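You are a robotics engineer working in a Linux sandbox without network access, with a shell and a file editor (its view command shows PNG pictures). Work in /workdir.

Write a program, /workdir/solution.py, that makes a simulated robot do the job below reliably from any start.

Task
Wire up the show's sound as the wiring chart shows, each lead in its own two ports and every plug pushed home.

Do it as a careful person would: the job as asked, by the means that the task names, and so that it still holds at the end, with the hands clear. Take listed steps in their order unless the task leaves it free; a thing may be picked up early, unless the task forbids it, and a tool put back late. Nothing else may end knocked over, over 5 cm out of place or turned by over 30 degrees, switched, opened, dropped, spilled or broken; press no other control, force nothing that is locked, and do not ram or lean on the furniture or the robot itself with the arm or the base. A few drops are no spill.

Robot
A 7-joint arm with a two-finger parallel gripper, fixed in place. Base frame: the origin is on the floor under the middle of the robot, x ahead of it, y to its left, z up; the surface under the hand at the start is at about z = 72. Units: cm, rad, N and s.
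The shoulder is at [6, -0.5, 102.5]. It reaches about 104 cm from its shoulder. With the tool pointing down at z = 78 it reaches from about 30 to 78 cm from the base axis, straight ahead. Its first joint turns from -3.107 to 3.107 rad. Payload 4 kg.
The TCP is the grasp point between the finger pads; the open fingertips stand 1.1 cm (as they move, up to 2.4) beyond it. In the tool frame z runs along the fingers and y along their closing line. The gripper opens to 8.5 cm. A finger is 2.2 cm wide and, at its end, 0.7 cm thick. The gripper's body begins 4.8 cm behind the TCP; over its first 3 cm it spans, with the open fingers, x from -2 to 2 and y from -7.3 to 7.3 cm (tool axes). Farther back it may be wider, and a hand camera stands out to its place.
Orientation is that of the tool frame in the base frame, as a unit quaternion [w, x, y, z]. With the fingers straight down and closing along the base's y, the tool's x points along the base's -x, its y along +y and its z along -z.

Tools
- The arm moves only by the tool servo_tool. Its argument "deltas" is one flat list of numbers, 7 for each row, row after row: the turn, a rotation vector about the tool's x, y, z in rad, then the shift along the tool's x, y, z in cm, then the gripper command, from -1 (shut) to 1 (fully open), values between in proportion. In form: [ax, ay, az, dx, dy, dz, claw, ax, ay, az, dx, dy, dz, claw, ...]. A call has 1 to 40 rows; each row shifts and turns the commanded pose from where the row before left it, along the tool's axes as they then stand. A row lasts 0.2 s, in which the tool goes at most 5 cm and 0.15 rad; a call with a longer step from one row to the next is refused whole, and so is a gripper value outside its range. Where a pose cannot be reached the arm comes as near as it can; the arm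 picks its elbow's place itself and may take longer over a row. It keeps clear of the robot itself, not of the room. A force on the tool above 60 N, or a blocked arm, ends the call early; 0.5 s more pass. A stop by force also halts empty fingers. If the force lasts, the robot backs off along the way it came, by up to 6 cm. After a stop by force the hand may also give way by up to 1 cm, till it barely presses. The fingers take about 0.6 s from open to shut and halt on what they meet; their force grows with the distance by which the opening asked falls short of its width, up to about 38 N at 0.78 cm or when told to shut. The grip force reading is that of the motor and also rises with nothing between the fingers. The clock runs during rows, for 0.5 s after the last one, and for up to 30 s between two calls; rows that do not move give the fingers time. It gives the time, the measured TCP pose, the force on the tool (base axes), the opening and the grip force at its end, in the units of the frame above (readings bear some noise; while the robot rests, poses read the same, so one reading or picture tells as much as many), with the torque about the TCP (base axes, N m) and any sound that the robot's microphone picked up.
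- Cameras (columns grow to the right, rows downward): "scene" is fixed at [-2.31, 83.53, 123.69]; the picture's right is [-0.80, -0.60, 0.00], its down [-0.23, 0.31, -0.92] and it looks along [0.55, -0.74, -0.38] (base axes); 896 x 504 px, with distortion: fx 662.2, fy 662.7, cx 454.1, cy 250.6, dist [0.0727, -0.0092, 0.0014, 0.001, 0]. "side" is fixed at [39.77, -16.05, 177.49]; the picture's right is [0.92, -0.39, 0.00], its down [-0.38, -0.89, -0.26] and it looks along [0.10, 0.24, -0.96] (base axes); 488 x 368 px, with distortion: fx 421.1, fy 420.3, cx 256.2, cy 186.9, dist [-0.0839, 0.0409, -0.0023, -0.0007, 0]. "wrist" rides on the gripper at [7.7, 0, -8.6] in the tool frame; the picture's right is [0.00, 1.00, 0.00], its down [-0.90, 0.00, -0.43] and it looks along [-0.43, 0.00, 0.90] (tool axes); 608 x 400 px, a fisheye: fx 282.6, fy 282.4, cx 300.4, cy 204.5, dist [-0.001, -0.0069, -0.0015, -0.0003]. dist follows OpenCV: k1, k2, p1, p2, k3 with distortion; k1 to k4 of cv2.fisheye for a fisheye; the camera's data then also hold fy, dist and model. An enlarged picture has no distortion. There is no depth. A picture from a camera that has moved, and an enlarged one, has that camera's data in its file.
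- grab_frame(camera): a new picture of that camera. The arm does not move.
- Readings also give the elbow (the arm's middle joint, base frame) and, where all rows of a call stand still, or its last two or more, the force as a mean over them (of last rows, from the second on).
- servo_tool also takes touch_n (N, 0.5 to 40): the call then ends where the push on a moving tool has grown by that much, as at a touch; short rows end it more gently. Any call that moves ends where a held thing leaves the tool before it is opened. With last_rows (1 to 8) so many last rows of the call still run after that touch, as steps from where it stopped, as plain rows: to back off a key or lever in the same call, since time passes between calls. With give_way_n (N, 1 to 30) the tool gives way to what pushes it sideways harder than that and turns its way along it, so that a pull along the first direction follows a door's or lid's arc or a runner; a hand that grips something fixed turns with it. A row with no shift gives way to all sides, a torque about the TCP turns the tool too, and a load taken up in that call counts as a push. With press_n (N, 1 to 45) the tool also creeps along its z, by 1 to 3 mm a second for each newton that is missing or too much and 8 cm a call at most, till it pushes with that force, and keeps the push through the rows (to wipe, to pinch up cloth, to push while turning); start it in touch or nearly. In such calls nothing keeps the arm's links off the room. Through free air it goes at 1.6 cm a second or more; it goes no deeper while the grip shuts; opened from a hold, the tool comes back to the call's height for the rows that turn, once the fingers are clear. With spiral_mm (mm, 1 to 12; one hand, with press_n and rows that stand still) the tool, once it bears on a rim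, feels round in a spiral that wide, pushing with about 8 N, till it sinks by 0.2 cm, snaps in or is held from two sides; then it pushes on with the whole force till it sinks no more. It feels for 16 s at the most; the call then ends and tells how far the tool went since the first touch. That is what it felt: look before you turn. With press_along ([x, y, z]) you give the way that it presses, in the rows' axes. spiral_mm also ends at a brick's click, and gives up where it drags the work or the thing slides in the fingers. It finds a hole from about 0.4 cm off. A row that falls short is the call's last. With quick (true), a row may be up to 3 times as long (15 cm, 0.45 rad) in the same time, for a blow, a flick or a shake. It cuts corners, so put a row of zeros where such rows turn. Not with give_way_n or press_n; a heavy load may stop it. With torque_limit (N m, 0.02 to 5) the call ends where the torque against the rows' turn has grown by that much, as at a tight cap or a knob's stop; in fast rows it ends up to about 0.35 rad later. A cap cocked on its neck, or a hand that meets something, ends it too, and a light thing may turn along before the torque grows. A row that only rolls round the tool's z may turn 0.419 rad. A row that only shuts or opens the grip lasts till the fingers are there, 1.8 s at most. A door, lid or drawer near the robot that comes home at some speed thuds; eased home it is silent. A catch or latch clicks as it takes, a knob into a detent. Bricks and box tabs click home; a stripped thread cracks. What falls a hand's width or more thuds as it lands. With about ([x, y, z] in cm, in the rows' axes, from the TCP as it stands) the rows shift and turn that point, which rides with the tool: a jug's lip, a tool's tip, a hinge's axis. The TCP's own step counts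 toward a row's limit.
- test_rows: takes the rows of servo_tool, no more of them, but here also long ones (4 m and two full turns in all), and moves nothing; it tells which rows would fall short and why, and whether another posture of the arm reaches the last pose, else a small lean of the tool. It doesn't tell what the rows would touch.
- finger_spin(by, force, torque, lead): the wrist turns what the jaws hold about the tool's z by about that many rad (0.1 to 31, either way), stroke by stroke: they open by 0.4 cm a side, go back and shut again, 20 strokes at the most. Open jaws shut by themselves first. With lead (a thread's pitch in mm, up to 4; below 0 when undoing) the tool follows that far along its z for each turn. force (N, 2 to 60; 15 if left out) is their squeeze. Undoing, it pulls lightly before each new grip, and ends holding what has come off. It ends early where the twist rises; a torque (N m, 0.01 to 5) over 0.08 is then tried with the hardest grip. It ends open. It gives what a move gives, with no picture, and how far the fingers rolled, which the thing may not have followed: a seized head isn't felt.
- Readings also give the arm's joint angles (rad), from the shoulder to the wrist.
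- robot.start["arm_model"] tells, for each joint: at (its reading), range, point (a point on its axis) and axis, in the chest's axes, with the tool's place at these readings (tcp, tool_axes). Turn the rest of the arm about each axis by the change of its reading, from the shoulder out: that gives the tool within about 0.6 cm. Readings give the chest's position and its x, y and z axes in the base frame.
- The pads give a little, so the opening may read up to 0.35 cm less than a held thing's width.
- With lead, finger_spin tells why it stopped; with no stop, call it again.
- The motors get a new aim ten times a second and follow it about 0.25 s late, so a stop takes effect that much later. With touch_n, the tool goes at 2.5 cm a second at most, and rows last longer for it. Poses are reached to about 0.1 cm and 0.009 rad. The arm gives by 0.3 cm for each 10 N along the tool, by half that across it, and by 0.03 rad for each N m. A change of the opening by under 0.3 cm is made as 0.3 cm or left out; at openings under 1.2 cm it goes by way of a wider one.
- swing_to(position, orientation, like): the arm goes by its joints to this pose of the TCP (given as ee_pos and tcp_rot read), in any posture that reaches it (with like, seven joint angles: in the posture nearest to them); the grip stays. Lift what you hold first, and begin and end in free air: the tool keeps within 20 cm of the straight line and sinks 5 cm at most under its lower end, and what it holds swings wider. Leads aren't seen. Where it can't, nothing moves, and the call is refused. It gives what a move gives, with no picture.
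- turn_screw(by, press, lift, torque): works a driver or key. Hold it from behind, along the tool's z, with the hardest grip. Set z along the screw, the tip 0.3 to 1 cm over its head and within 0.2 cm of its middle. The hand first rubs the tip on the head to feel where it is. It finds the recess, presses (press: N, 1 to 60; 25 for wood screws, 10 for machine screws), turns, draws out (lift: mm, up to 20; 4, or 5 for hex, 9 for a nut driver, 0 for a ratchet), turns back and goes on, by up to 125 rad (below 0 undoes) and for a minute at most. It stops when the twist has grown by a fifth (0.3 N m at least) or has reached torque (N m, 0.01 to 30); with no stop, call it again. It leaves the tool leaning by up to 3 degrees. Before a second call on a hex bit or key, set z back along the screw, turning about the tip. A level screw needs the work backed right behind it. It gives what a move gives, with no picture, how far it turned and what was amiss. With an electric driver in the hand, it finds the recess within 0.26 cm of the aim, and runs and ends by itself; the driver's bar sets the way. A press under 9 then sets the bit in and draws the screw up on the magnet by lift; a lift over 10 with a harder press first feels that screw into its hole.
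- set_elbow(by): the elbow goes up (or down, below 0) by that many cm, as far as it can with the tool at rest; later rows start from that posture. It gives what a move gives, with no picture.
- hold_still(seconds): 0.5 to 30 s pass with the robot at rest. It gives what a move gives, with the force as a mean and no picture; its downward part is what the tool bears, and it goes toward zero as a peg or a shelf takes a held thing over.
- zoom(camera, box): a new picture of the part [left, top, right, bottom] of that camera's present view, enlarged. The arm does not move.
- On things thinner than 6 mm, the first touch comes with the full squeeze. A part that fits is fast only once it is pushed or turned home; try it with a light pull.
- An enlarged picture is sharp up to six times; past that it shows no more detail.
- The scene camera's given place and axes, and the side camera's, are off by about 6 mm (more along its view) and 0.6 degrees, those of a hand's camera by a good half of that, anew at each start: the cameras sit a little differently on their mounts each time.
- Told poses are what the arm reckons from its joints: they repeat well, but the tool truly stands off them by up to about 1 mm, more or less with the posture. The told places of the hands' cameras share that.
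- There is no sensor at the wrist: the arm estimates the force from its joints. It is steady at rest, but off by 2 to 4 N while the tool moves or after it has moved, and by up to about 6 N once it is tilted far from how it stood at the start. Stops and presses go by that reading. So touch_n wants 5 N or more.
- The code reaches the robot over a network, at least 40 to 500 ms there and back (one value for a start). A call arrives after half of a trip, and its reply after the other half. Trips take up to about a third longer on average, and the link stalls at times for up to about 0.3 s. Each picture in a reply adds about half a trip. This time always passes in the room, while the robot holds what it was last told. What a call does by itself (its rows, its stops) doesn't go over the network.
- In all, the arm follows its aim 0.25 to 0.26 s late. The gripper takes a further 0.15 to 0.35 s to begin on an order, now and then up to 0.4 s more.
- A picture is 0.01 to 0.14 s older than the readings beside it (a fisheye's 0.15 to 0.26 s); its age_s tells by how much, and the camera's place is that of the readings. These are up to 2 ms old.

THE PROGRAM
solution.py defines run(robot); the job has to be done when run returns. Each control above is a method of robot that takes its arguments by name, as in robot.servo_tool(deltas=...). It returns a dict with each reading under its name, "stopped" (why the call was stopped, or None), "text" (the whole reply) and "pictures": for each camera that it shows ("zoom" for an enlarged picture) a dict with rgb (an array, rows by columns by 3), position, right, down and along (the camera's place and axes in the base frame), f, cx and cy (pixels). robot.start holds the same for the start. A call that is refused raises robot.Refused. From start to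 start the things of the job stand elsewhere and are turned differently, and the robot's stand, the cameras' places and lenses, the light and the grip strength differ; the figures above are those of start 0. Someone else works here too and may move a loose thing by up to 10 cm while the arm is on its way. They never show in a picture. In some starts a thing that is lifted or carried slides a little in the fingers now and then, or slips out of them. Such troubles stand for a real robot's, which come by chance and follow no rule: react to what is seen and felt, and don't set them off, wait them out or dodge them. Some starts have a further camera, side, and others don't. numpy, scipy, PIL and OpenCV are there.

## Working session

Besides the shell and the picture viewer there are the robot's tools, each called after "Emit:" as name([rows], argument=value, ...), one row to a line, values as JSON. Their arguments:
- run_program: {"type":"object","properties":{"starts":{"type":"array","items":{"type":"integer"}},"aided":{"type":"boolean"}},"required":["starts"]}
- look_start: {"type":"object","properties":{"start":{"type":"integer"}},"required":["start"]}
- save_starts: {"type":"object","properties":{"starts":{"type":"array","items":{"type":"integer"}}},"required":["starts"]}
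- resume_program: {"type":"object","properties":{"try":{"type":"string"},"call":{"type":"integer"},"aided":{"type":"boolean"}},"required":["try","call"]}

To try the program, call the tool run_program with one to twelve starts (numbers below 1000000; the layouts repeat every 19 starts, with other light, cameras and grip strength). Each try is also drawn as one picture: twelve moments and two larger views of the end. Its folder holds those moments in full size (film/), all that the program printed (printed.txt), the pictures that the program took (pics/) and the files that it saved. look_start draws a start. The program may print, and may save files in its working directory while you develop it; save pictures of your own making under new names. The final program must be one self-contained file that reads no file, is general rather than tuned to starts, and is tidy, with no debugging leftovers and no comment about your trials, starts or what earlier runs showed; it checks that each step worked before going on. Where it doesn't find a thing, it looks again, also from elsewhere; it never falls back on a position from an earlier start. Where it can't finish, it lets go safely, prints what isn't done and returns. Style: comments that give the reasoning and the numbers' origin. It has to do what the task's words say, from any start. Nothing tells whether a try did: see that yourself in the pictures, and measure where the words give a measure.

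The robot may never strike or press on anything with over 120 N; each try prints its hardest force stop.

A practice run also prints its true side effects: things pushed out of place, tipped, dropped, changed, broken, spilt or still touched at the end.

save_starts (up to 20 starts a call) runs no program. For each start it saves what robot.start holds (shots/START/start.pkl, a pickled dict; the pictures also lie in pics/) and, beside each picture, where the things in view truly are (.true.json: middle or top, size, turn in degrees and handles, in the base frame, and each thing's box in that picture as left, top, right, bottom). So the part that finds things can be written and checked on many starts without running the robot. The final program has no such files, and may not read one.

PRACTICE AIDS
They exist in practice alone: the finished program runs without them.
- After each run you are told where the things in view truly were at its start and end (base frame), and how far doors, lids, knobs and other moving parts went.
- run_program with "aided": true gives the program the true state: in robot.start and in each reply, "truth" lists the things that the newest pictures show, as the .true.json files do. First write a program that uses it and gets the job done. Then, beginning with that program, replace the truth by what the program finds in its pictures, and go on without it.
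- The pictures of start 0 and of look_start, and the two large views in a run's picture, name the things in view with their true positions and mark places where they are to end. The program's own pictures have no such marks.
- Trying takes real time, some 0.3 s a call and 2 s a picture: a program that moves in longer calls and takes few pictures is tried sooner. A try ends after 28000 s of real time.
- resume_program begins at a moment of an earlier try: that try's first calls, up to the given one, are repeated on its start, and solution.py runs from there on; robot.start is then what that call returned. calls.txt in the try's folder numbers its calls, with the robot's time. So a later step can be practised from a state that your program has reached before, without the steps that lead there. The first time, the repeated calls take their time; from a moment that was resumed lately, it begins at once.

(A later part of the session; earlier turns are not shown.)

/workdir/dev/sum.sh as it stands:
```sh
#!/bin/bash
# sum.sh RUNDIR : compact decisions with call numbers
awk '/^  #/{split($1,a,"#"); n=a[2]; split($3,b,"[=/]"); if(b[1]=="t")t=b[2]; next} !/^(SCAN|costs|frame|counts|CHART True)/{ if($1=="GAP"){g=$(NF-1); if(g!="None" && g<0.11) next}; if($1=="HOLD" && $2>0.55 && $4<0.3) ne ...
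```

```bash
cd /workdir; cat dev/src/b_survey.py; tail -40 runs/018_start4/debug.txt | cut -c1-260
```

```text
# -------------------------------------------------------------------- finding the ports

def guess_rows(views):
    """Rough frames for the row of boxes from wide pictures, the likeliest first.

    Seen from above, the row is a dark bar, 78 cm long, beside a brighter strip of table
    with thin coloured lines on it.
    """
    ticks = np.arange(-100, 100, 0.5)
    x, y = np.meshgrid(ticks + 20, ticks, indexing="ij")
    shades, coloured = [], []
    for view in views:
        rgb, seen = view.sample(np.dstack([x, y, np.full_like(x, PORT_Z)]))
        shades.append((np.log(rgb.mean(2) + 8) * seen, seen))
        rgb, seen = view.sample(np.dstack([x, y, np.full_like(x, 0.3)]))
        tint = (rgb + 10) / (rgb + 10).mean(2, keepdims=True)
        around = cv2.medianBlur(np.clip(tint * 80, 0, 255).astype(np.uint8), 11) / 80
        thin = (np.linalg.norm(tint - around, axis=2) > 0.25) & seen
        coloured.append(cv2.dilate(thin.astype(np.uint8), np.ones((3, 3))))
    leads = np.sum(coloured, 0) >= 2        # on the table top, two views agree

    def strip(image, depth, length, ahead):
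        return np.roll(cv2.blur(image, (2 * length, 2 * depth)), -2 * ahead, 0)

    guesses = []
    for yaw in rad(np.arange(-180, 180, 3)):
        turn = cv2.getRotationMatrix2D((200, 200), -np.degrees(yaw), 1)

        def turned(image):
            return cv2.warpAffine(image.astype(np.float32), turn, (400, 400))

        contrast = 0
        for shade, seen in shades:
            shade, seen = turned(shade), turned(seen)
            bar, table = strip(seen, 6, 78, 3), strip(seen, 10, 78, -9)
            step = strip(shade, 10, 78, -9) / (table + 1e-3) - strip(shade, 6, 78, 3) / (bar + 1e-3)
            contrast = contrast + np.minimum(bar, table) * np.clip(step, -1, 0.9)
        score = np.maximum(contrast, 0) * np.maximum(strip(turned(leads), 24, 76, -13), 0)
        i, j = np.unravel_index(score.argmax(), score.shape)
        column, row = cv2.invertAffineTransform(turn) @ [j, i, 1]
        # The boxes' shadow makes the bar begin about 3 cm early.
        front = np.array([row / 2 - 80, column / 2 - 100, 0]) + 3 * heading(yaw)
        guesses.append((score[i, j], Frame(front[0], front[1], yaw)))
    frames = []
    for _, frame in sorted(guesses, key=lambda guess: -guess[0]):
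        faces_robot = frame.from_base(np.zeros(3))[0] < -30
        if faces_robot and all(abs(wrap(frame.yaw - other.yaw)) > 0.35 for other in frames):
            frames.append(frame)
    return frames[:4]


def ellipse_points(ellipse, scale):
    """48 points round an OpenCV ellipse that is enlarged by scale (one value or 48)."""
    centre, (a, b), angle = ellipse
    t = np.linspace(0, 2 * np.pi, 48, endpoint=False)
    z = (a * np.cos(t) + 1j * b * np.sin(t)) / 2 * scale * np.exp(1j * rad(angle))
    return np.stack([z.real, z.imag], -1) + centre


def find_rings(view):
    """Outlines (48 pixels each) of evenly bright rings with a dark middle on a dark ground."""
    grey = cv2.GaussianBlur(view.rgb.min(2).astype(np.float32), (0, 0), 0.8)

    def shades(ellipse, scales):
        px = np.stack([ellipse_points(ellipse, s) for s in scales])
        return ndimage.map_coordinates(grey, [px[..., 1], px[..., 0]], order=1, mode="nearest")

    rings = []
    for level in 16 * 1.17 ** np.arange(16):    # the light varies, so try many levels
        contours, _ = cv2.findContours((grey > level).astype(np.uint8), cv2.RETR_LIST,
                                       cv2.CHAIN_APPROX_NONE)
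        for contour in contours:
            if not 30 < len(contour) < 900:
                continue
            ellipse = cv2.fitEllipse(contour)
            centre, (a, b), _ = ellipse
            if not (a > 6 and b < 5 * a and abs(cv2.contourArea(contour) / (np.pi * a * b / 4) - 1) < 0.04):
                continue
            if any(np.linalg.norm(ring.mean(0) - centre) < b / 2 for ring in rings):
                continue
            band = shades(ellipse, (0.68, 0.8))
            bright, ground = np.median(band), np.median(shades(ellipse, [1.25]))
            if (bright < 1.3 * ground or shades(ellipse, [0.08]).mean() > 0.75 * bright
                    or band.std() > 0.25 * (bright - ground)):
                continue
            # The outline is where the shade falls most steeply on the way out.
            scales = np.linspace(0.7, 1.3, 25)
            fall = np.maximum(-np.diff(shades(ellipse, scales), axis=0), 0) ** 2
            edge = ((scales[1:] + scales[:-1]) / 2) @ fall / (fall.sum(0) + 1e-9)
            rings.append(ellipse_points(cv2.fitEllipse(ellipse_points(ellipse, edge).astype(np.float32)), 1))
    return rings


class Survey:
    """Gathers the rings seen from several places and works out the ports from them."""

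    def __init__(self, arm):
        self.arm = arm
        self.sightings = []     # (picture, pixel of a ring's middle)
        self.pattern = np.array(list(PORT_PATTERN.values()))

    def add(self, view):
        for ring in find_rings(view):
            # A port's ring has the right size if it is taken to be at the ports' height;
            # the letters O on the boxes are smaller.
            middle = view.on_plane(ring.mean(0), 2, PORT_Z)
            rays = view.rays(ring)
            radius = np.linalg.norm(rays - rays.mean(0), axis=1).max() * np.linalg.norm(middle - view.position)
            if abs(radius / RING_R - 1) < 0.15:
                self.sightings.append((view.picture, ring.mean(0)))

    def places(self):
        frame, mount = self.arm.frame, self.arm.mount
        return np.array([View(picture, frame, mount).on_plane(px, 2, PORT_Z)
                         for picture, px in self.sightings]).reshape(-1, 3)

    def match(self):
        """Lay the pattern of ports on the rings, and move the arm's frame onto it."""
        places = self.places() @ [1, 1j, 0]
        best = (0, None)
        for a, b in itertools.combinations(places, 2):
            for p, q in itertools.combinations(self.pattern, 2):
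                if p - q < 8 or abs(abs(a - b) - (p - q)) > 0.8:
                    continue
                left, right = (a, b) if a.imag > b.imag else (b, a)
                along = (left - right) / abs(a - b)
                miss = np.abs(places[:, None] - (left + (self.pattern - p) * along))
                score = np.maximum(1 - (miss.min(0) / 1.5) ** 2, 0).sum()
                if score > best[0]:
                    best = (score, miss)
        if best[0] < 4.5:       # three evenly spaced ports occur twice in the row
            return False
        near = best[1].min(1) < 1.5
        along, origin = np.polyfit(self.pattern[best[1].argmin(1)[near]], places[near], 1)
        x, y, _ = self.arm.frame.to_base([origin.real, origin.imag, 0])
        self.arm.use_frame(Frame(x, y, self.arm.frame.yaw + np.angle(along / 1j)))
        return True

    def named(self):
        """The sightings that lie on a port, with that port's number."""
        miss = np.abs((self.places() @ [1, 1j, 0])[:, None] - 1j * self.pattern)
        return [(*seen, m.argmin()) for seen, m in zip(self.sightings, miss) if m.min() < 1.5]

    def adjust(self):
        """Fit the camera's mount, the row and each port to all sightings together."""
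        arm, named = self.arm, self.named()
        views = [View(picture, arm.frame) for picture, _, _ in named]
        axes = np.array([view.axes for view in views])
        places = np.array([view.position for view in views])
        rays = np.array([view.rays(px) @ view.axes for view, (_, px, _) in zip(views, named)])
        number = [n for _, _, n in named]

        def ports(v):
            return np.column_stack([v[6] + v[7] * v[9:], v[9:], np.full(12, v[8])])

        def misses(v):
            true_rays = np.einsum("nij,nj->ni", axes, Rotation.from_rotvec(v[:3]).apply(rays))
            return np.cross(true_rays, ports(v)[number] - places - axes @ v[3:6])

        def residuals(v):
            # Each term is divided by its spread: 1 mm for the arm, and the task's
            # 0.35 degrees and 3.5 mm for the mount.
            return np.r_[misses(v).ravel() / 0.1, v[:3] / rad(0.35), v[3:6] / 0.35,
                         (v[8] - PORT_Z) / 0.05, (v[9:] - self.pattern) / 1.0]

        fit = optimize.least_squares(residuals, np.r_[np.zeros(8), PORT_Z, self.pattern],
                                     loss="soft_l1", f_scale=1.5).x
        found = arm.frame.to_base(ports(fit))
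        x, y, _ = arm.frame.to_base([fit[6], 0, 0])
        arm.mount = fit[:6]
        arm.use_frame(Frame(x, y, arm.frame.yaw - np.arctan(fit[7])))
        return dict(zip(PORT_PATTERN, arm.frame.from_base(found)))


def viewing_pose(arm, points, eye, yaw=0.0, tilt=rad(10)):
    """A pose that puts the hand camera near eye and shows the points, clear of the fingers.

    yaw and tilt are wishes.
    """
    wishes = grid((0, -4, 4, 8), (0, -6, 6, -14, 14), (0, 3, 7), rad(np.arange(-165, 166, 15)),
                  rad([-15, 0, 10, 20]), rad([-30, -15, 0, 15, 30]))
    poses = wishes + np.r_[eye, yaw, 0, 0]
    poses[:, :3] -= tool_axes(poses) @ arm.camera_in_tool()[0]
    px = arm.pixels_from(poses, np.asarray(points, float))
    # The fingers begin at row 232 of the picture; its corners are dark.
    outside = np.maximum(np.abs(px - [304, 118]) - [220, 112], 0).sum(-1).max(-1)
    strain = arm.strain(poses)
    cost = (outside / 10 + np.linalg.norm(wishes[:, :3], axis=1) / 6 + 4 * strain + 100 * (strain > 0.8)
            + np.abs(wishes[:, 3]) + 2 * np.abs(poses[:, 4] - tilt) + 2 * np.abs(poses[:, 5]))
    return arm.unwound(poses[cost.argmin()])


def go_high(arm, pose):
    """Go to a pose well above the boxes, and arrive with the elbow up."""
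    if not (arm.can(pose) and arm.move(pose, rest=STILL) and arm.is_plain()):
        arm.swing(pose)
        arm.move(pose, rest=STILL)


def front_patch(y, half_width):
    """The corners of a piece of the box fronts, from the table to above the ports."""
    return grid([0], (y - half_width, y + half_width), (0, 8))


def find_ports(arm):
    """Find the row of boxes, set the arm's frame on it and give each port's place."""
    views = [View(arm.robot.start["pictures"][name], arm.frame) for name in ("scene", "wrist")]
    # Should no guess be right, look all round at the arm's middle reach.
    all_round = [Frame(*(55 * heading(yaw))[:2], yaw) for yaw in rad([0, -45, 45, -90, 90])]
    for frame in guess_rows(views) + all_round:
        arm.use_frame(frame)
        survey = Survey(arm)
        for y in (0, -12, 12):
            # High enough to clear the chart, whose top is 32 cm over the table.
            patch = grid((-6, 6), (y - 16, y + 16), [PORT_Z])
            go_high(arm, viewing_pose(arm, patch, (-24, y, 40), arm.azimuth(np.array([-24, y, 0])) + 1.5))
            survey.add(arm.look(patch))
            if survey.match():
                break
        else:
            continue
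        break
    else:
        raise Trouble("the row of ports was not found")

    # Three passes with the hand turned and tilted differently part the mount's errors
    # from the ports' places.  The eye sees the fronts at about 45 degrees.
    stations = [25, 0, -25]
    for twist, tilt in ((rad(100), 0), (0, rad(20)), (rad(-100), 0)):
        for y in stations:
            patch, eye = front_patch(y, 14), np.array([-20, 0.9 * y, 32])
            go_high(arm, viewing_pose(arm, patch, eye, arm.azimuth(eye) + twist, tilt))
            survey.add(arm.look(patch))
        stations.reverse()
    survey.match()
    survey.adjust()     # with the mount known, more rings are put to their ports
    return survey.adjust()

  #531 servo t=839/1083 [-18.69 -30.99  26.38] [0. 0. 0.] F[-3.  1.  1.] o=2.81 q=[-0.7 -0.1  0.7  2.1 -3.1 -1.2  2.9]  
TROUBLE it found no way there; nothing moved
  #533 servo t=843/1086 [-22.96 -30.01  25.19] [-90.  10.  -0.] F[-2.  1.  2.] o=2.81 q=[-0.9 -0.1  0.2  2.2 -2.9 -1.2  1. ]  
  #535 servo t=845/1087 [-22.97 -30.01  25.19] [-90.  10.  -0.] F[-1.  1.  2.] o=2.81 q=[-0.9 -0.1  0.2  2.2 -2.9 -1.2  1. ]  
TROUBLE it found no way there; nothing moved
  #537 servo t=849/1090 [-18.64 -30.98  26.41] [ 0. -0.  0.] F[-2. -0.  0.] o=2.81 q=[-0.8 -0.1  0.6  2.1 -3.1 -1.2  2.9]  
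  #539 servo t=851/1091 [-18.64 -30.98  26.42] [ 0. -0.  0.] F[-2. -0.  0.] o=2.81 q=[-0.8 -0.1  0.6  2.1 -3.1 -1.2  2.9]  
TROUBLE it found no way there; nothing moved
  #541 servo t=856/1093 [-23.   -30.1   25.15] [-90.  10.  -0.] F[-0.  1.  2.] o=2.81 q=[-0.9 -0.1  0.2  2.2 -2.9 -1.2  1. ]  
  #543 servo t=857/1094 [-23.   -30.1   25.15] [-90.  10.  -0.] F[-0.  1.  1.] o=2.81 q=[-0.9 -0.1  0.2  2.2 -2.9 -1.2  1. ]  
TROUBLE it found no way there; nothing moved
  #545 servo t=862/1098 [-18.6  -31.03  26.45] [0. 0. 0.] F[-1.  1.  0.] o=2.81 q=[-0.7 -0.1  0.7  2.1 -3.1 -1.2  2.9]  
  #547 servo t=864/1098 [-18.6  -31.02  26.45] [0. 0. 0.] F[-1.  2.  0.] o=2.81 q=[-0.7 -0.1  0.7  2.1 -3.1 -1.2  2.9]  
TROUBLE it found no way there; nothing moved
  #549 servo t=868/1101 [-22.96 -30.13  25.22] [-90.  10.  -0.] F[-2.  1.  2.] o=2.81 q=[-0.9 -0.1  0.2  2.2 -2.9 -1.2  1. ]  
  #551 servo t=870/1102 [-22.96 -30.13  25.22] [-90.  10.  -0.] F[-2.  2.  2.] o=2.81 q=[-0.9 -0.1  0.2  2.2 -2.9 -1.2  1. ]  
TROUBLE it found no way there; nothing moved
  #553 servo t=874/1105 [-18.61 -31.03  26.39] [ 0. -0.  0.] F[1. 1. 1.] o=2.81 q=[-0.7 -0.1  0.7  2.1 -3.1 -1.2  2.9]  
  #555 servo t=876/1106 [-18.61 -31.03  26.39] [ 0. -0.  0.] F[1. 1. 1.] o=2.81 q=[-0.7 -0.1  0.7  2.1 -3.1 -1.2  2.9]  
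TROUBLE it found no way there; nothing moved
  #557 servo t=880/1108 [-22.89 -30.11  25.2 ] [-90.  10.  -0.] F[-2.  1.  1.] o=2.81 q=[-0.9 -0.1  0.2  2.2 -2.9 -1.2  1. ]  
  #559 servo t=882/1109 [-22.89 -30.11  25.2 ] [-90.  10.  -0.] F[-2.  1.  1.] o=2.81 q=[-0.9 -0.1  0.2  2.2 -2.9 -1.2  1.1]  
TROUBLE it found no way there; nothing moved
  #561 servo t=886/1112 [-18.54 -31.05  26.4 ] [ 0. -0.  0.] F[-1.  1. -0.] o=2.81 q=[-0.7 -0.1  0.7  2.1 -3.1 -1.2  2.9]  
  #563 servo t=888/1113 [-18.54 -31.05  26.41] [ 0. -0.  0.] F[-1.  0. -0.] o=2.81 q=[-0.7 -0.1  0.7  2.1 -3.1 -1.2  2.9]  
TROUBLE it found no way there; nothing moved
  #565 servo t=892/1116 [-22.84 -30.17  25.18] [-90.  10.   0.] F[-1.  1.  2.] o=2.81 q=[-0.9 -0.1  0.2  2.2 -2.9 -1.2  1.1]  
  #566 servo t=894/1117 [-23.08 -30.02  25.1 ] [-90.  10.  -0.] F[-1.  2.  1.] o=2.81 q=[-0.9 -0.1  0.2  2.2 -2.9 -1.2  1. ]  
  #568 servo t=896/1118 [-23.09 -30.03  25.1 ] [-90.  10.  -0.] F[-1.  2.  1.] o=2.81 q=[-0.9 -0.1  0.2  2.2 -2.9 -1.2  1. ]  
TROUBLE it found no way there; nothing moved
  #570 servo t=900/1121 [-18.63 -30.94  26.36] [ 0. -0. -1.] F[-1.  1.  1.] o=2.81 q=[-0.8 -0.1  0.6  2.1 -3.1 -1.2  2.9]  
  #572 servo t=902/1122 [-18.63 -30.94  26.36] [-0. -0. -1.] F[-1.  1.  2.] o=2.81 q=[-0.8 -0.1  0.6  2.1 -3.1 -1.2  2.9]  
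TROUBLE it found no way there; nothing moved
  #574 servo t=906/1124 [-23.04 -30.06  25.17] [-90.  10.  -0.] F[-1.  0.  2.] o=2.81 q=[-0.9 -0.1  0.2  2.2 -2.9 -1.2  1. ]  
  #576 servo t=908/1125 [-23.03 -30.06  25.17] [-90.  10.  -0.] F[-0. -0.  2.] o=2.81 q=[-0.9 -0.1  0.2  2.2 -2.9 -1.2  1. ]  
TROUBLE it found no way there; nothing moved
  #578 servo t=913/1128 [-18.65 -31.01  26.37] [-0.  0. -0.] F[-1.  2.  1.] o=2.81 q=[-0.8 -0.1  0.6  2.1 -3.1 -1.2  2.9]  
  #580 servo t=914/1129 [-18.65 -31.01  26.37] [-0.  0. -0.] F[-2.  2.  1.] o=2.81 q=[-0.8 -0.1  0.6  2.1 -3.1 -1.2  2.9]  
TROUBLE it found no way there; nothing moved
  #581 servo t=916/1130 [-18.65 -31.01  26.37] [-0.  0. -0.] F[-2.  2.  1.] o=2.81 q=[-0.8 -0.1  0.6  2.1 -3.1 -1.2  2.9]  
```

```bash
cd /workdir; awk '/^  #49[0-9] /,/^  #516 /' runs/018_start4/debug.txt | cut -c1-200; for s in 4 5 6 7 8 10 12 13; do echo == $s; grep -c "^  #" runs/018_start$s/debug.txt; grep -E "swing" runs/018_start$s/debug.txt | cut -c1-170; done
```

```text
  #490 servo t=773/1011 [-21.33 -11.56  14.07] [107.  10.  -0.] F[-1.  0.  2.] o=2.56 q=[-0.8  0.2  0.2  2.3 -0.3  0.7  1.6]  
  #491 zoom
GRASP white RECORDER A [-23.16  -5.99] [-23.02  -6.47   0.45] [108.  17.   3.] 2.4 cost 0.11
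  #493 servo t=776/1013 [-22.65  -6.34   7.42] [108.  17.   3.] F[-0.  2.  0.] o=2.56 q=[-1.   0.5 -0.   2.3 -0.7  0.5  1.9]  
  #494 servo t=777/1014 [-23.    -6.43   2.08] [108.  17.   3.] F[-1.  1.  1.] o=2.56 q=[-1.1  0.6 -0.2  2.3 -0.8  0.2  2.1]  
  #495 servo t=779/1015 [-23.02  -6.5    0.44] [108.  17.   3.] F[0. 0. 2.] o=2.56 q=[-1.2  0.7 -0.3  2.3 -0.9  0.2  2.1]  
  #496 servo t=780/1016 [-23.    -6.49   0.45] [108.  17.   3.] F[-0. -0.  2.] o=1.44 q=[-1.2  0.7 -0.3  2.3 -0.9  0.2  2.1]  
  #498 servo t=786/1028 [ -6.42 -20.05   3.68] [ 0. 17.  0.] F[-1.  2. -0.] o=1.44 q=[-1.5  0.6 -0.5  2.3 -1.5 -0.4  1.1]  
  #499 zoom
HOLD 0.73858404 change 0.11 tilt 17.12 [1.81 0.   0.3 ]
  #500 servo t=788/1034 [ -5.1  -20.07   3.69] [ 0. 17.  0.] F[-2. -0.  2.] o=1.44 q=[-1.5  0.6 -0.5  2.3 -1.6 -0.4  1.2]  
  #501 servo t=795/1053 [ -1.71 -20.17   3.84] [-0.  7. -1.] F[-13.   0.   3.] o=1.44 q=[-1.7  0.8 -0.7  2.  -2.2 -0.7  1.9] {'press_n': 32, 'spiral_mm': 3} the tool went since the first touch: [0.04,
  #502 servo t=796/1055 [ -1.71 -20.18   3.84] [ 0.  7. -1.] F[-2.  0.  1.] o=2.81 q=[-1.7  0.8 -0.7  2.  -2.2 -0.7  1.9]  
  #503 servo t=798/1056 [ -3.05 -20.09  10.79] [-0.  7. -1.] F[-0.  1.  1.] o=2.81 q=[-1.8  0.6 -0.9  2.  -2.3 -0.8  2. ]  
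  #505 servo t=800/1057 [-11.91 -20.09  15.03] [-0. 10.  0.] F[-2.  0.  1.] o=2.81 q=[-1.9  0.4 -1.   2.2 -2.4 -0.7  2. ]  
  #506 zoom
GAP RECORDER A 0.03 0.83230704
  #508 servo t=805/1061 [-22.98 -30.08  25.08] [-90.  10.  -0.] F[-1.  1.  0.] o=2.81 q=[-1.9 -0.2 -0.6  2.2 -3.1 -1.2  1.3]  
  #510 servo t=806/1062 [-22.98 -30.08  25.08] [-90.  10.  -0.] F[-0.  2.  0.] o=2.81 q=[-1.9 -0.2 -0.6  2.2 -3.1 -1.2  1.3]  
TROUBLE it found no way there; nothing moved
  #512 servo t=811/1065 [-18.57 -31.02  26.28] [ 0.  0. -0.] F[-2.  2.  1.] o=2.81 q=[-0.8 -0.1  0.6  2.1 -3.1 -1.2  2.9]  
  #514 servo t=813/1066 [-18.57 -31.01  26.29] [ 0.  0. -0.] F[-2.  2.  1.] o=2.81 q=[-0.8 -0.1  0.6  2.1 -3.1 -1.2  2.9]  
TROUBLE it found no way there; nothing moved
  #516 servo t=817/1069 [-22.95 -30.11  25.08] [-90.  10.   0.] F[-0.  2.  2.] o=2.81 q=[-0.9 -0.1  0.2  2.2 -2.9 -1.2  1. ]  
== 4
417
  #3 swing t=12/9 [-16.65  -7.06  31.33] [136. -15.   0.] F[-2. -0.  1.] o=8.52 q=[-0.7  0.1  0.   1.7  0.3  1.3  1.5]  
  #52 swing t=74/76 [-18.56 -30.94  26.36] [0. 0. 0.] F[-2.  2.  1.] o=8.52 q=[-1.4 -0.1  0.   2.1  0.   1.2 -0.1]  
  #89 swing t=130/154 [-20.47  -1.98  25.16] [ 0. 10. -0.] F[-2. -0. -0.] o=2.83 q=[-0.6  0.2 -0.1  1.8  0.2  1.  -1.2]  
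  #222 swing t=346/476 [-22.93 -30.07  25.16] [-90.  10.   0.] F[-2.  1.  2.] o=0.00 q=[-1.1 -0.1  0.   2.2  0.2  1.2 -2.1]  
  #305 swing t=476/631 [-23.03 -30.07  25.12] [-90.  10.   0.] F[-1.  2.  1.] o=0.00 q=[-1.1 -0.1  0.   2.2  0.2  1.2 -2.1]  
  #385 swing t=612/826 [-23.02 -30.08  25.17] [-90.  10.  -0.] F[-2.  0.  2.] o=2.81 q=[-1.2 -0.1 -0.   2.2  0.2  1.2 -2. ]  
== 5
550
  #3 swing t=7/6 [-24.28  -5.64  30.81] [88. 10.  0.] F[-0.  0. -0.] o=8.53 q=[ 0.1  0.3 -0.2  1.6 -0.1  1.4  2. ]  
  #196 swing t=288/436 [-20.21  27.19  25.39] [ 0. 10. -0.] F[0. 1. 0.] o=2.44 q=[ 1.3  0.3 -0.   1.7  0.1  1.  -0.6]  
  #264 swing t=405/620 [-20.32 -30.83  25.35] [-0. 10.  0.] F[ 1.  1. -0.] o=2.35 q=[ 0.1  0.5  0.3  1.4 -0.3  1.2  1. ]  stops so far: 1
  #290 swing t=442/660 [-26.47 -11.74  24.48] [ 0. 20. -0.] F[-0.  0.  1.] o=2.21 q=[ 0.3  0.   0.2  2.1 -0.3  0.8  0.9]  stops so far: 1
  #335 swing t=520/793 [-26.48 -11.84  24.52] [-0. 20. -0.] F[0. 1. 2.] o=2.44 q=[ 0.1  0.   0.   2.1 -0.3  0.8  0.9]  stops so far: 2
  #371 swing t=576/866 [-26.44 -11.86  24.52] [-0. 20. -0.] F[-0.  1.  1.] o=2.65 q=[ 0.1  0.   0.   2.1 -0.3  0.8  0.9]  stops so far: 2
  #427 swing t=683/1074 [-26.48 -11.82  24.56] [-0. 20.  0.] F[-0.  1.  1.] o=2.44 q=[ 0.4  0.   0.3  2.1 -0.3  0.8  0.9]  stops so far: 2
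  #487 swing t=802/1258 [-26.44 -11.85  24.56] [ 0. 20. -0.] F[-1.  2.  0.] o=2.35 q=[ 0.2  0.   0.1  2.1 -0.3  0.8  0.9]  stops so far: 2
  #536 swing t=871/1346 [-26.49  33.19  24.6 ] [ 0. 20. -0.] F[-1.  1.  1.] o=2.39 q=[ 1.7  0.2  0.   1.9  0.4  0.8 -1.1]  stops so far: 2
  #578 swing t=935/1439 [-26.45  11.18  24.51] [ 0. 20. -0.] F[-1.  2.  0.] o=2.39 q=[ 0.5 -0.1 -0.5  2.2  0.   0.7 -0.2]  stops so far: 2
  #585 swing t=943/1444 [-26.49  33.25  24.58] [ 0. 20.  0.] F[-1.  1.  1.] o=2.39 q=[ 1.7  0.2  0.   1.9  0.4  0.8 -1.1]  stops so far: 2
  #638 swing t=1037/1579 [-26.49  11.17  24.53] [ 0. 20. -0.] F[-0. -0.  0.] o=2.35 q=[ 0.5 -0.1 -0.5  2.2  0.   0.7 -0.2]  stops so far: 2
  #645 swing t=1046/1585 [-26.46  33.18  24.52] [ 0. 20. -0.] F[-0.  1.  0.] o=2.35 q=[ 1.7  0.2  0.   1.9  0.4  0.8 -1.1]  stops so far: 2
== 6
417
  #77 swing t=116/142 [-20.   -25.07  25.51] [-0. 10. -0.] F[-0. -1.  0.] o=2.76 q=[-1.  -0.1 -0.1  2.2  0.1  1.  -0.7]  
  #241 swing t=408/559 [-20.08 -25.01  25.53] [ 0. 10.  0.] F[-1. -1. -1.] o=2.80 q=[-1.  -0.1 -0.1  2.2  0.1  1.  -0.7]  
  #457 swing t=772/1060 [-22.94 -41.58  25.55] [90. 10.  0.] F[-1. -1. -1.] o=2.80 q=[-1.9 -0.1  0.   2.2 -0.2  1.2  2. ]  
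  #464 swing t=788/1070 [-26.32 -12.06  24.74] [-0. 20.  0.] F[-0. -0. -2.] o=2.80 q=[-0.3  0.  -0.1  2.1  0.4  1.  -1.6]  
  #491 swing t=839/1116 [-22.95 -41.52  25.48] [90. 10. -0.] F[ 0. -1. -1.] o=2.20 q=[-1.9 -0.1  0.1  2.2 -0.2  1.2  2. ]  
  #498 swing t=855/1125 [-26.32 -12.    24.74] [-0. 20.  0.] F[-0.  0. -2.] o=2.20 q=[-0.3  0.  -0.1  2.1  0.4  1.  -1.6]  
== 7
445
  #3 swing t=12/8 [-15.37  -5.44  31.38] [147. -15.  -0.] F[ 1.  1. -1.] o=8.53 q=[-0.5  0.3  0.1  1.5  0.3  1.4  1.5]  
  #125 swing t=161/194 [-18.6  -31.03  26.38] [-0.  0. -0.] F[ 1. -0. -1.] o=0.00 q=[-1.5 -0.1 -0.2  2.1 -0.   1.2 -0.3]  
  #261 swing t=348/501 [-18.57 -31.04  26.39] [0. 0. 0.] F[-0. -0. -1.] o=2.80 q=[-1.3 -0.1 -0.   2.1 -0.   1.2 -0.3]  
  #406 swing t=544/781 [-22.96 -41.93  25.22] [90. 10.  0.] F[-0.  1. -0.] o=2.16 q=[-1.9 -0.1  0.1  2.2 -0.2  1.2  2.1]  
  #438 swing t=593/824 [-22.95 -41.88  25.19] [90. 10. -0.] F[ 1.  0. -1.] o=2.04 q=[-1.9 -0.1  0.1  2.2 -0.2  1.2  2.1]  
  #473 swing t=648/882 [-22.99 -41.9   25.2 ] [90. 10.  0.] F[ 1. -1. -0.] o=2.56 q=[-1.9 -0.1  0.1  2.2 -0.2  1.2  2. ]  
  #493 swing t=682/921 [-26.6  -12.04  24.38] [ 0. 20.  0.] F[-0. -1. -1.] o=0.00 q=[-0.3  0.  -0.1  2.1  0.4  1.  -1.6]  
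  #525 swing t=728/1001 [-22.99 -41.91  25.2 ] [90. 10.  0.] F[-0.  0.  0.] o=2.80 q=[-1.9 -0.1  0.1  2.2 -0.2  1.2  2.1]  
  #533 swing t=743/1010 [-26.6  -12.01  24.35] [-0. 20. -0.] F[ 0.  0. -1.] o=2.80 q=[-0.3  0.  -0.1  2.1  0.4  1.  -1.6]  
== 8
390
  #51 swing t=62/72 [-20.15 -30.87  26.44] [ 0. 10. -0.] F[-0. -0. -0.] o=8.53 q=[-0.2 -0.2 -0.1  2.2 -0.   1.   0.1]  
  #87 swing t=112/137 [-20.14  -1.89  26.38] [ 0. 10.  0.] F[ 0. -0.  0.] o=2.64 q=[ 0.8  0.2 -0.1  1.8  0.2  1.  -1. ]  
  #114 swing t=152/191 [-20.18 -30.86  26.35] [-0. 10.  0.] F[-0. -1.  1.] o=0.00 q=[-0.2 -0.2 -0.1  2.2 -0.   1.   0.1]  
  #168 swing t=236/305 [-20.14 -30.9   26.38] [-0. 10.  0.] F[ 1. -0.  0.] o=2.76 q=[-0.2 -0.2 -0.1  2.2 -0.   1.   0.1]  
  #175 swing t=245/311 [-20.18  -1.85  26.36] [ 0. 10.  0.] F[-0. -0.  0.] o=2.76 q=[ 0.8  0.2 -0.2  1.8  0.2  1.  -1. ]  
  #199 swing t=280/349 [-20.15  -1.9   26.41] [-0. 10.  0.] F[0. 0. 1.] o=0.00 q=[ 0.7  0.2 -0.2  1.8  0.2  1.1 -1. ]  
  #262 swing t=374/483 [-20.16  -1.93  26.35] [ 0. 10. -0.] F[ 0. -1.  1.] o=2.79 q=[ 0.8  0.2 -0.2  1.8  0.2  1.  -1. ]  
  #377 swing t=549/740 [-20.19 -30.85  26.36] [-0. 10.  0.] F[ 1. -0.  1.] o=2.79 q=[-0.2 -0.2 -0.1  2.2 -0.   1.   0.1]  
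  #384 swing t=558/747 [-20.21  -1.84  26.37] [ 0. 10. -0.] F[ 1. -1.  0.] o=2.79 q=[ 0.8  0.2 -0.2  1.8  0.2  1.1 -1. ]  
== 10
625
  #15 swing t=28/26 [-14.92 -20.81  22.07] [-30.  20.   0.] F[ 0. -2. -2.] o=8.51 q=[-1.  -0.  -0.1  2.3  0.4  0.8 -1.4]  
  #29 swing t=46/44 [-18.18  -3.44  22.08] [-49.  20.  -0.] F[ 0. -1. -1.] o=8.51 q=[-0.4  0.3  0.1  1.9  0.3  1.1 -2.1]  
  #54 swing t=70/79 [-17.93 -31.09  27.2 ] [-0.  0. -0.] F[ 1. -0. -0.] o=8.51 q=[-2.  -0.1 -0.3  2.  -0.   1.2  0.1]  
  #62 swing t=80/87 [-19.98  -2.    26.07] [ 0. 10. -0.] F[ 1. -1. -1.] o=8.51 q=[-0.8  0.1 -0.3  1.9  0.2  1.  -1.1]  
  #159 swing t=219/269 [-24.44 -38.98  29.47] [ 0. 10. 15.] F[ 1. -1. -2.] o=2.41 q=[-2.5 -0.2  0.1  2.1 -0.3  1.3  1. ]  
  #166 swing t=230/276 [-26.34 -15.35  25.73] [ -0.  20. -15.] F[ 2. -1. -1.] o=2.41 q=[-0.9 -0.1 -0.6  2.2  0.4  1.2 -1.3]  
  #193 swing t=271/319 [-26.36 -15.29  25.74] [ -0.  20. -15.] F[ 1. -2. -2.] o=0.00 q=[-0.9 -0.1 -0.6  2.2  0.4  1.2 -1.3]  
  #225 swing t=317/384 [-24.48 -38.98  29.48] [-0. 10. 15.] F[-1. -0. -1.] o=2.81 q=[-2.4 -0.2  0.1  2.1 -0.3  1.3  1. ]  
  #232 swing t=328/391 [-26.28 -15.38  25.75] [ -0.  20. -15.] F[ 1.  1. -1.] o=2.81 q=[-0.9 -0.1 -0.6  2.2  0.4  1.2 -1.3]  
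  #266 swing t=379/468 [-26.32 -15.38  25.73] [ -0.  20. -15.] F[ 0.  0. -0.] o=2.77 q=[-0.9 -0.1 -0.6  2.2  0.4  1.2 -1.3]  
  #302 swing t=431/536 [-26.33 -15.38  25.77] [  0.  20. -15.] F[ 0. -0. -0.] o=2.81 q=[-0.9 -0.1 -0.6  2.2  0.4  1.2 -1.3]  
  #346 swing t=498/643 [-24.46 -38.94  29.46] [-0. 10. 15.] F[-1. -1. -2.] o=2.55 q=[-2.4 -0.2  0.1  2.1 -0.3  1.3  1. ]  
  #377 swing t=550/729 [-24.48 -38.94  29.42] [ 0. 10. 15.] F[-0.  1. -3.] o=2.04 q=[-2.4 -0.2  0.1  2.1 -0.3  1.3  1. ]  
  #388 swing t=565/741 [-14.99  10.15  28.  ] [-74.   0.   0.] F[ 0. -1. -2.] o=2.07 q=[-0.6  0.4  0.   1.4 -0.   1.3 -2.2]  
  #421 swing t=614/805 [-26.28  36.22  25.78] [-0. 20. 15.] F[ 1.  0. -2.] o=1.96 q=[ 0.2  0.7  0.6  1.1 -0.1  1.  -1.4]  stops so far: 1, the hardest at 60 N
  #436 swing t=636/821 [-24.5  -38.94  29.52] [-0. 10. 15.] F[ 0.  1. -2.] o=1.96 q=[-2.4 -0.2  0.1  2.1 -0.3  1.3  1. ]  stops so far: 1, the hardest at 60 N
  #476 swing t=702/906 [-17.93 -31.1   27.24] [-0. -0. -0.] F[ 0. -0. -1.] o=0.00 q=[-1.9 -0.1 -0.2  2.  -0.   1.2  0.1]  stops so far: 1, the hardest at 60 N
  #509 swing t=754/1011 [-24.51 -38.96  29.44] [-0. 10. 15.] F[ 0.  0. -1.] o=2.59 q=[-2.4 -0.2  0.1  2.1 -0.3  1.3  1. ]  stops so far: 1, the hardest at 60 N
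  #535 swing t=791/1060 [-20.01  -2.06  26.11] [-0. 10.  0.] F[ 0. -1. -2.] o=2.81 q=[-0.8  0.1 -0.3  1.9  0.2  1.  -1.1]  stops so far: 1, the hardest at 60 N
  #589 swing t=869/1146 [-19.98  -2.07  26.03] [-0. 10.  0.] F[ 0. -1. -1.] o=2.15 q=[-0.9  0.1 -0.3  1.9  0.2  1.  -1.1]  stops so far: 1, the hardest at 60 N
  #715 swing t=1064/1443 [-24.44 -38.99  29.47] [ 0. 10. 15.] F[-1.  0. -2.] o=2.63 q=[-2.4 -0.2  0.1  2.1 -0.3  1.3  1. ]  stops so far: 1, the hardest at 60 N
  #741 swing t=1105/1503 [-24.46 -38.94  29.46] [ 0. 10. 15.] F[ 1. -2. -1.] o=0.00 q=[-2.4 -0.2  0.1  2.1 -0.3  1.3  1. ]  stops so far: 1, the hardest at 60 N
  #772 swing t=1152/1552 [-24.43 -38.96  29.42] [-0. 10. 15.] F[ 0.  1. -2.] o=2.04 q=[-2.4 -0.2  0.1  2.1 -0.3  1.3  1. ]  stops so far: 1, the hardest at 60 N
  #784 swing t=1168/1563 [-14.99   4.89  27.98] [-85.   0.   0.] F[-0. -0. -1.] o=2.04 q=[-0.7  0.3  0.1  1.5 -0.   1.3 -2.3]  stops so far: 1, the hardest at 60 N
== 12
380
  #3 swing t=12/9 [-16.52  -6.89  31.37] [137. -15.  -0.] F[-1. -0.  2.] o=8.51 q=[-0.7  0.3  0.2  1.6  0.2  1.3  1.5]  
  #29 swing t=47/46 [-18.24  -3.47  22.04] [-49.  20.  -0.] F[0. 0. 2.] o=8.51 q=[-0.4  0.4  0.1  1.6  0.3  1.2 -2. ]  
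  #106 swing t=151/181 [-20.05  -2.12  26.11] [ 0. 10. -0.] F[-1.  1.  3.] o=0.00 q=[-0.6  0.2  0.1  1.7  0.1  1.1 -1. ]  
  #241 swing t=359/454 [-20.53 -36.13  26.15] [-0. 10. -0.] F[-1.  0.  2.] o=2.60 q=[-2.  -0.2 -0.2  2.1 -0.1  1.   0.2]  
== 13
402
  #24 swing t=29/32 [-23.53  22.39  22.01] [ 1. 20.  0.] F[-1. -0.  1.] o=8.53 q=[ 1.3  0.5  0.1  1.5  0.3  1.  -1.3]  
  #52 swing t=53/66 [-20.29 -31.23  25.66] [ 0. 10. -0.] F[-1.  0.  0.] o=8.53 q=[-0.4 -0.  -0.2  2.  -0.1  0.9  0.3]  
  #162 swing t=204/276 [-20.29 -31.26  25.68] [-0. 10.  0.] F[-2. -1.  1.] o=2.81 q=[-0.1 -0.   0.1  2.1 -0.1  0.9  0.3]  
  #188 swing t=242/334 [-20.25  -2.18  25.71] [-0. 10.  0.] F[ 0. -1. -1.] o=0.00 q=[ 0.7  0.2 -0.   1.9  0.1  1.  -0.8]  
  #475 swing t=646/908 [-20.25 -31.18  25.71] [-0. 10.  0.] F[-1. -1.  0.] o=2.81 q=[-0.2 -0.   0.1  2.1 -0.1  0.9  0.3]  
```

```bash
cd /workdir; for s in 10 5; do echo == $s; dev/sum.sh runs/018_start$s 150; done
```

```text
== 10
#72 t91 GRASP yellow STOVE OUT [-6.1 -2.0] [-6.2 -1.6 0.3] [-75.3 17 0] 2.2 cost 0.0
#99 t127 GRASP yellow MIXER IN 1 [-5.6 7.7] [-5.6 8.2 0.4] [-80.2 17 3] 2.2 cost 0.5
#127 t165 GRASP green RECORDER B [-7.2 -13.0] [-7.2 -13.5 0.3] [94.5 17 0] 2.0 cost 0.4
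#146 t194 TROUBLE it found no way there; nothing moved
#150 t198 TROUBLE it found no way there; nothing moved
#154 t202 TROUBLE it found no way there; nothing moved
#175 t239 SHIFT cord green [-3.7 -13.7] 80.1 at [-4.4 -17.5 0.2] [12.6 0 0] behind 3.9 cost 1.4 by [-3 -4] 0.0
#205 t285 GRASP green MIXER B [-6.6 -17.7] [-6.7 -18.2 0.3] [80.2 17 0] 2.4 cost 0.0
#243 t340 GRASP orange SPEAKER IN [-14.0 -1.5] [-13.9 -2.0 0.3] [101.9 17 0] 2.4 cost 0.0
#278 t392 GRASP orange MIXER MON [-11.1 -5.5] [-11.1 -6.0 0.3] [94.0 17 0] 2.4 cost 0.0
#314 t443 GRASP red HOST OUT [-16.3 15.1] [-16.5 15.6 0.4] [-68.0 13 6] 2.2 cost 1.4
#319 t450 BACKOUT
#322 t455 HOLD 0.613189 change 0.3 tilt 17.9 [1.9 0 0.4]
#352 t506 SHIFT barrel red [-12.7 16.7] -73.2 at [-12.5 15.8 0.2] [107.6 0 12] behind -0.7 cost 1.5 by [1 -7] 0.0
#382 t556 GRASP red MIXER IN 2 [-11.6 9.7] [-11.7 10.0 0.4] [-73.8 17 -3] 2.2 cost 0.6
#393 t572 TROUBLE a finger came down on something
#407 t591 SHIFT barrel red [-11.6 9.8] -72.0 at [-11.4 9.2 0.5] [-60.6 -7 16] behind -0.7 cost 3.0 by [2 -4] 0.0
#415 t606 TROUBLE the fingers are 0.2 cm apart, not 1.2
#438 t637 SHIFT cord red [-11.9 9.7] -68.2 at [-14.1 14.1 0.2] [110.7 0 0] behind 4.9 cost 1.9 by [1 -5] 0.0
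#444 t650 TROUBLE a finger came down on something
#455 t663 SHIFT cord red [-11.9 9.7] -68.3 at [-14.6 17.2 0.2] [155.6 0 0] behind 7.9 cost 2.0 by [-5 9] 0.0
#482 t709 GRASP red MIXER IN 2 [-14.6 18.4] [-14.7 18.9 0.4] [-84 13 -6] 2.2 cost 1.3
#487 t717 BACKOUT
#490 t722 HOLD 0.683708 change 1.2 tilt -5.4 [2.4 0 -0.1]
#490 t722 PUTBACK the port can't be reached with the plug held like this
#494 t730 TROUBLE the port can't be reached with the plug held like this
#514 t760 GRASP white RECORDER A [-24.0 -6.3] [-24.2 -6.8 0.5] [78.1 13 9] 2.4 cost 1.4
#523 t773 PUTBACK the port can't be reached with the plug held like this
#527 t781 TROUBLE the port can't be reached with the plug held like this
#543 t800 GRASP white RECORDER A [-20.4 -7.0] [-20.5 -7.5 0.4] [77.3 13 6] 2.4 cost 0.8
#571 t839 SHIFT barrel white [-24.1 -6.8] 78.7 at [-24.1 -6.7 0.0] [78.4 0 4] behind 0.0 cost 0.8 by [3 2] 45.0
#598 t880 GRASP white MIXER A [-21.1 -4.5] [-21.0 -5.0 0.4] [103.3 17 3] 2.4 cost 0.2
#627 t919 GRASP blue GUEST OUT [-24.2 8.3] [-24.1 8.8 0.3] [-100.9 17 0] 2.2 cost 1.1
#638 t953 NOSNAP [-0.3 -0.0 -0.1]
#644 t960 GAP GUEST OUT 0.4 0.712379
#649 t975 AGAIN True
#666 t994 GRASP blue MIXER IN 3 [-19.9 12.8] [-19.9 13.3 0.3] [-94.9 17 0] 2.2 cost 0.7
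#693 t1031 GRASP red MIXER IN 2 [-7.6 14.2] [-7.7 14.7 0.3] [-82.3 17 0] 2.2 cost 0.2
#698 t1038 BACKOUT
#698 t1038 PUTBACK no way was found to carry the plug
#700 t1040 TROUBLE no way was found to carry the plug
#717 t1065 SHIFT cord red [-7.4 14.4] -83.5 at [-9.2 20.5 0.2] [-7.0 0 0] behind 6.4 cost 2.3 by [-6 -5] 0.0
#746 t1112 SHIFT barrel red [-11.6 8.6] -98.0 at [-11.7 7.7 -0.0] [84 0 0] behind -0.7 cost 1.8 by [1 -4] 30.0
#778 t1159 GRASP red MIXER IN 2 [-10.7 4.4] [-10.7 4.9 0.3] [-85.2 17 0] 2.2 cost 0.2
== 5
#61 t59 GRASP green RECORDER B [-6.2 -7.1] [-6.1 -7.6 0.5] [105.9 13 -9] 2.4 cost 0.7
#71 t77 NOSNAP [-1.2 -0.0 -0.0]
#76 t82 GAP RECORDER B 1.2 0.789902
#81 t100 AGAIN True
#95 t113 SHIFT cord green [-2.8 -7.3] 93.7 at [-2.7 -11.2 0.2] [-4.2 0 0] behind 3.9 cost 0.9 by [-5 0] 0.0
#116 t142 GRASP green MIXER B [-8.4 -7.9] [-8.3 -8.4 0.3] [104.3 17 0] 2.4 cost 0.0
#126 t159 NOSNAP [-1.1 -0.0 -0.0]
#131 t164 GAP MIXER B 1.1 0.74802
#136 t187 AGAIN False
#142 t193 GAP MIXER B 0.9 0.795487
#147 t211 AGAIN True
#164 t229 GRASP yellow STOVE OUT [-6.0 3.9] [-6.1 4.4 0.3] [-78.3 17 0] 2.2 cost 0.2
#176 t255 NOSNAP [-0.4 -0.0 -0.2]
#181 t260 GAP STOVE OUT 0.4 0.8852926
#186 t276 AGAIN True
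#205 t297 SHIFT cord yellow [-3.8 7.7] -78.8 at [-4.7 11.5 0.2] [14.1 0 0] behind 3.9 cost 0.9 by [-4 2] 0.0
#227 t327 GRASP yellow MIXER IN 1 [-8.1 9.7] [-8.2 10.2 0.3] [-81.4 17 0] 2.2 cost 0.0
#237 t358 NOSNAP [-0.3 -0.0 -0.3]
#243 t364 GAP MIXER IN 1 0.3 0.80195
#248 t388 AGAIN True
#270 t413 GRASP red HOST OUT [-13.4 14.6] [-13.5 15.1 0.4] [-80.6 13 -6] 1.8 cost 1.0
#277 t424 TROUBLE the fingers are 0.2 cm apart, not 1.2
#298 t452 GRASP red HOST OUT [-10.5 16.2] [-10.5 16.7 0.4] [-80.2 17 -3] 1.8 cost 1.0
#309 t477 NOSNAP [-0.4 -0.0 -0.3]
#314 t482 GAP HOST OUT 0.4 0.778815
#319 t500 AGAIN True
#343 t530 GRASP red MIXER IN 2 [-14.5 22.7] [-14.6 23.0 0.3] [-58.4 17 0] 2.2 cost 0.3
#380 t586 GRASP blue GUEST OUT [-15.3 5.6] [-15.0 6.0 0.3] [-127.4 17 0] 2.2 cost 0.1
#390 t612 NOSNAP [-0.5 -0.0 -0.3]
#395 t616 GAP GUEST OUT 0.6 0.630479
#400 t639 AGAIN False
#406 t646 GAP GUEST OUT 0.5 0.694792
#411 t663 AGAIN True
#436 t693 GRASP blue MIXER IN 3 [-12.0 3.2] [-11.7 3.6 0.3] [-119.6 17 0] 2.2 cost 0.0
#446 t718 NOSNAP [-0.5 -0.0 -0.3]
#451 t722 GAP MIXER IN 3 0.6 0.714849
#456 t745 AGAIN False
#462 t752 GAP MIXER IN 3 0.5 0.7325354
#467 t774 AGAIN False
#473 t781 GAP MIXER IN 3 0.5 0.738417
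#495 t810 GRASP orange SPEAKER IN [-16.1 -11.0] [-16.0 -11.5 0.4] [100.5 13 -6] 2.4 cost 0.7
#505 t833 NOSNAP [-0.6 -0.0 -0.0]
#510 t838 GAP SPEAKER IN 0.5 0.8080236
#515 t848 AGAIN True
#542 t879 GRASP orange MIXER MON [-12.0 -22.7] [-12.0 -23.2 0.3] [89.5 17 0] 2.4 cost 0.0
#547 t886 BACKOUT
#552 t897 NOSNAP [-1.2 -0.0 -0]
#557 t901 GAP MIXER MON 1.2 0.8291625
#562 t918 AGAIN True
#590 t950 GRASP white RECORDER A [-24.5 -2.7] [-24.6 -3.2 0.3] [81.2 17 0] 2.4 cost 0.0
#601 t968 NOSNAP [-1.2 -0.1 -0.0]
#606 t973 GAP RECORDER A 1.2 0.8682684
#611 t996 AGAIN False
#617 t1002 GAP RECORDER A 1.1 0.819438
#622 t1020 AGAIN True
#650 t1052 GRASP white MIXER A [-21.1 -5.7] [-21.2 -6.2 0.3] [80.3 17 0] 2.4 cost 0.0
#660 t1084 NOSNAP [-0.4 -0.0 -0.0]
#666 t1090 GAP MIXER A 0.4 0.890678
#671 t1103 AGAIN True
#691 t1120 GAP MIXER IN 2 0.1 0.747192
#694 t1122 GAP MIXER IN 3 0.5 0.788485
#699 t1140 AGAIN True
```

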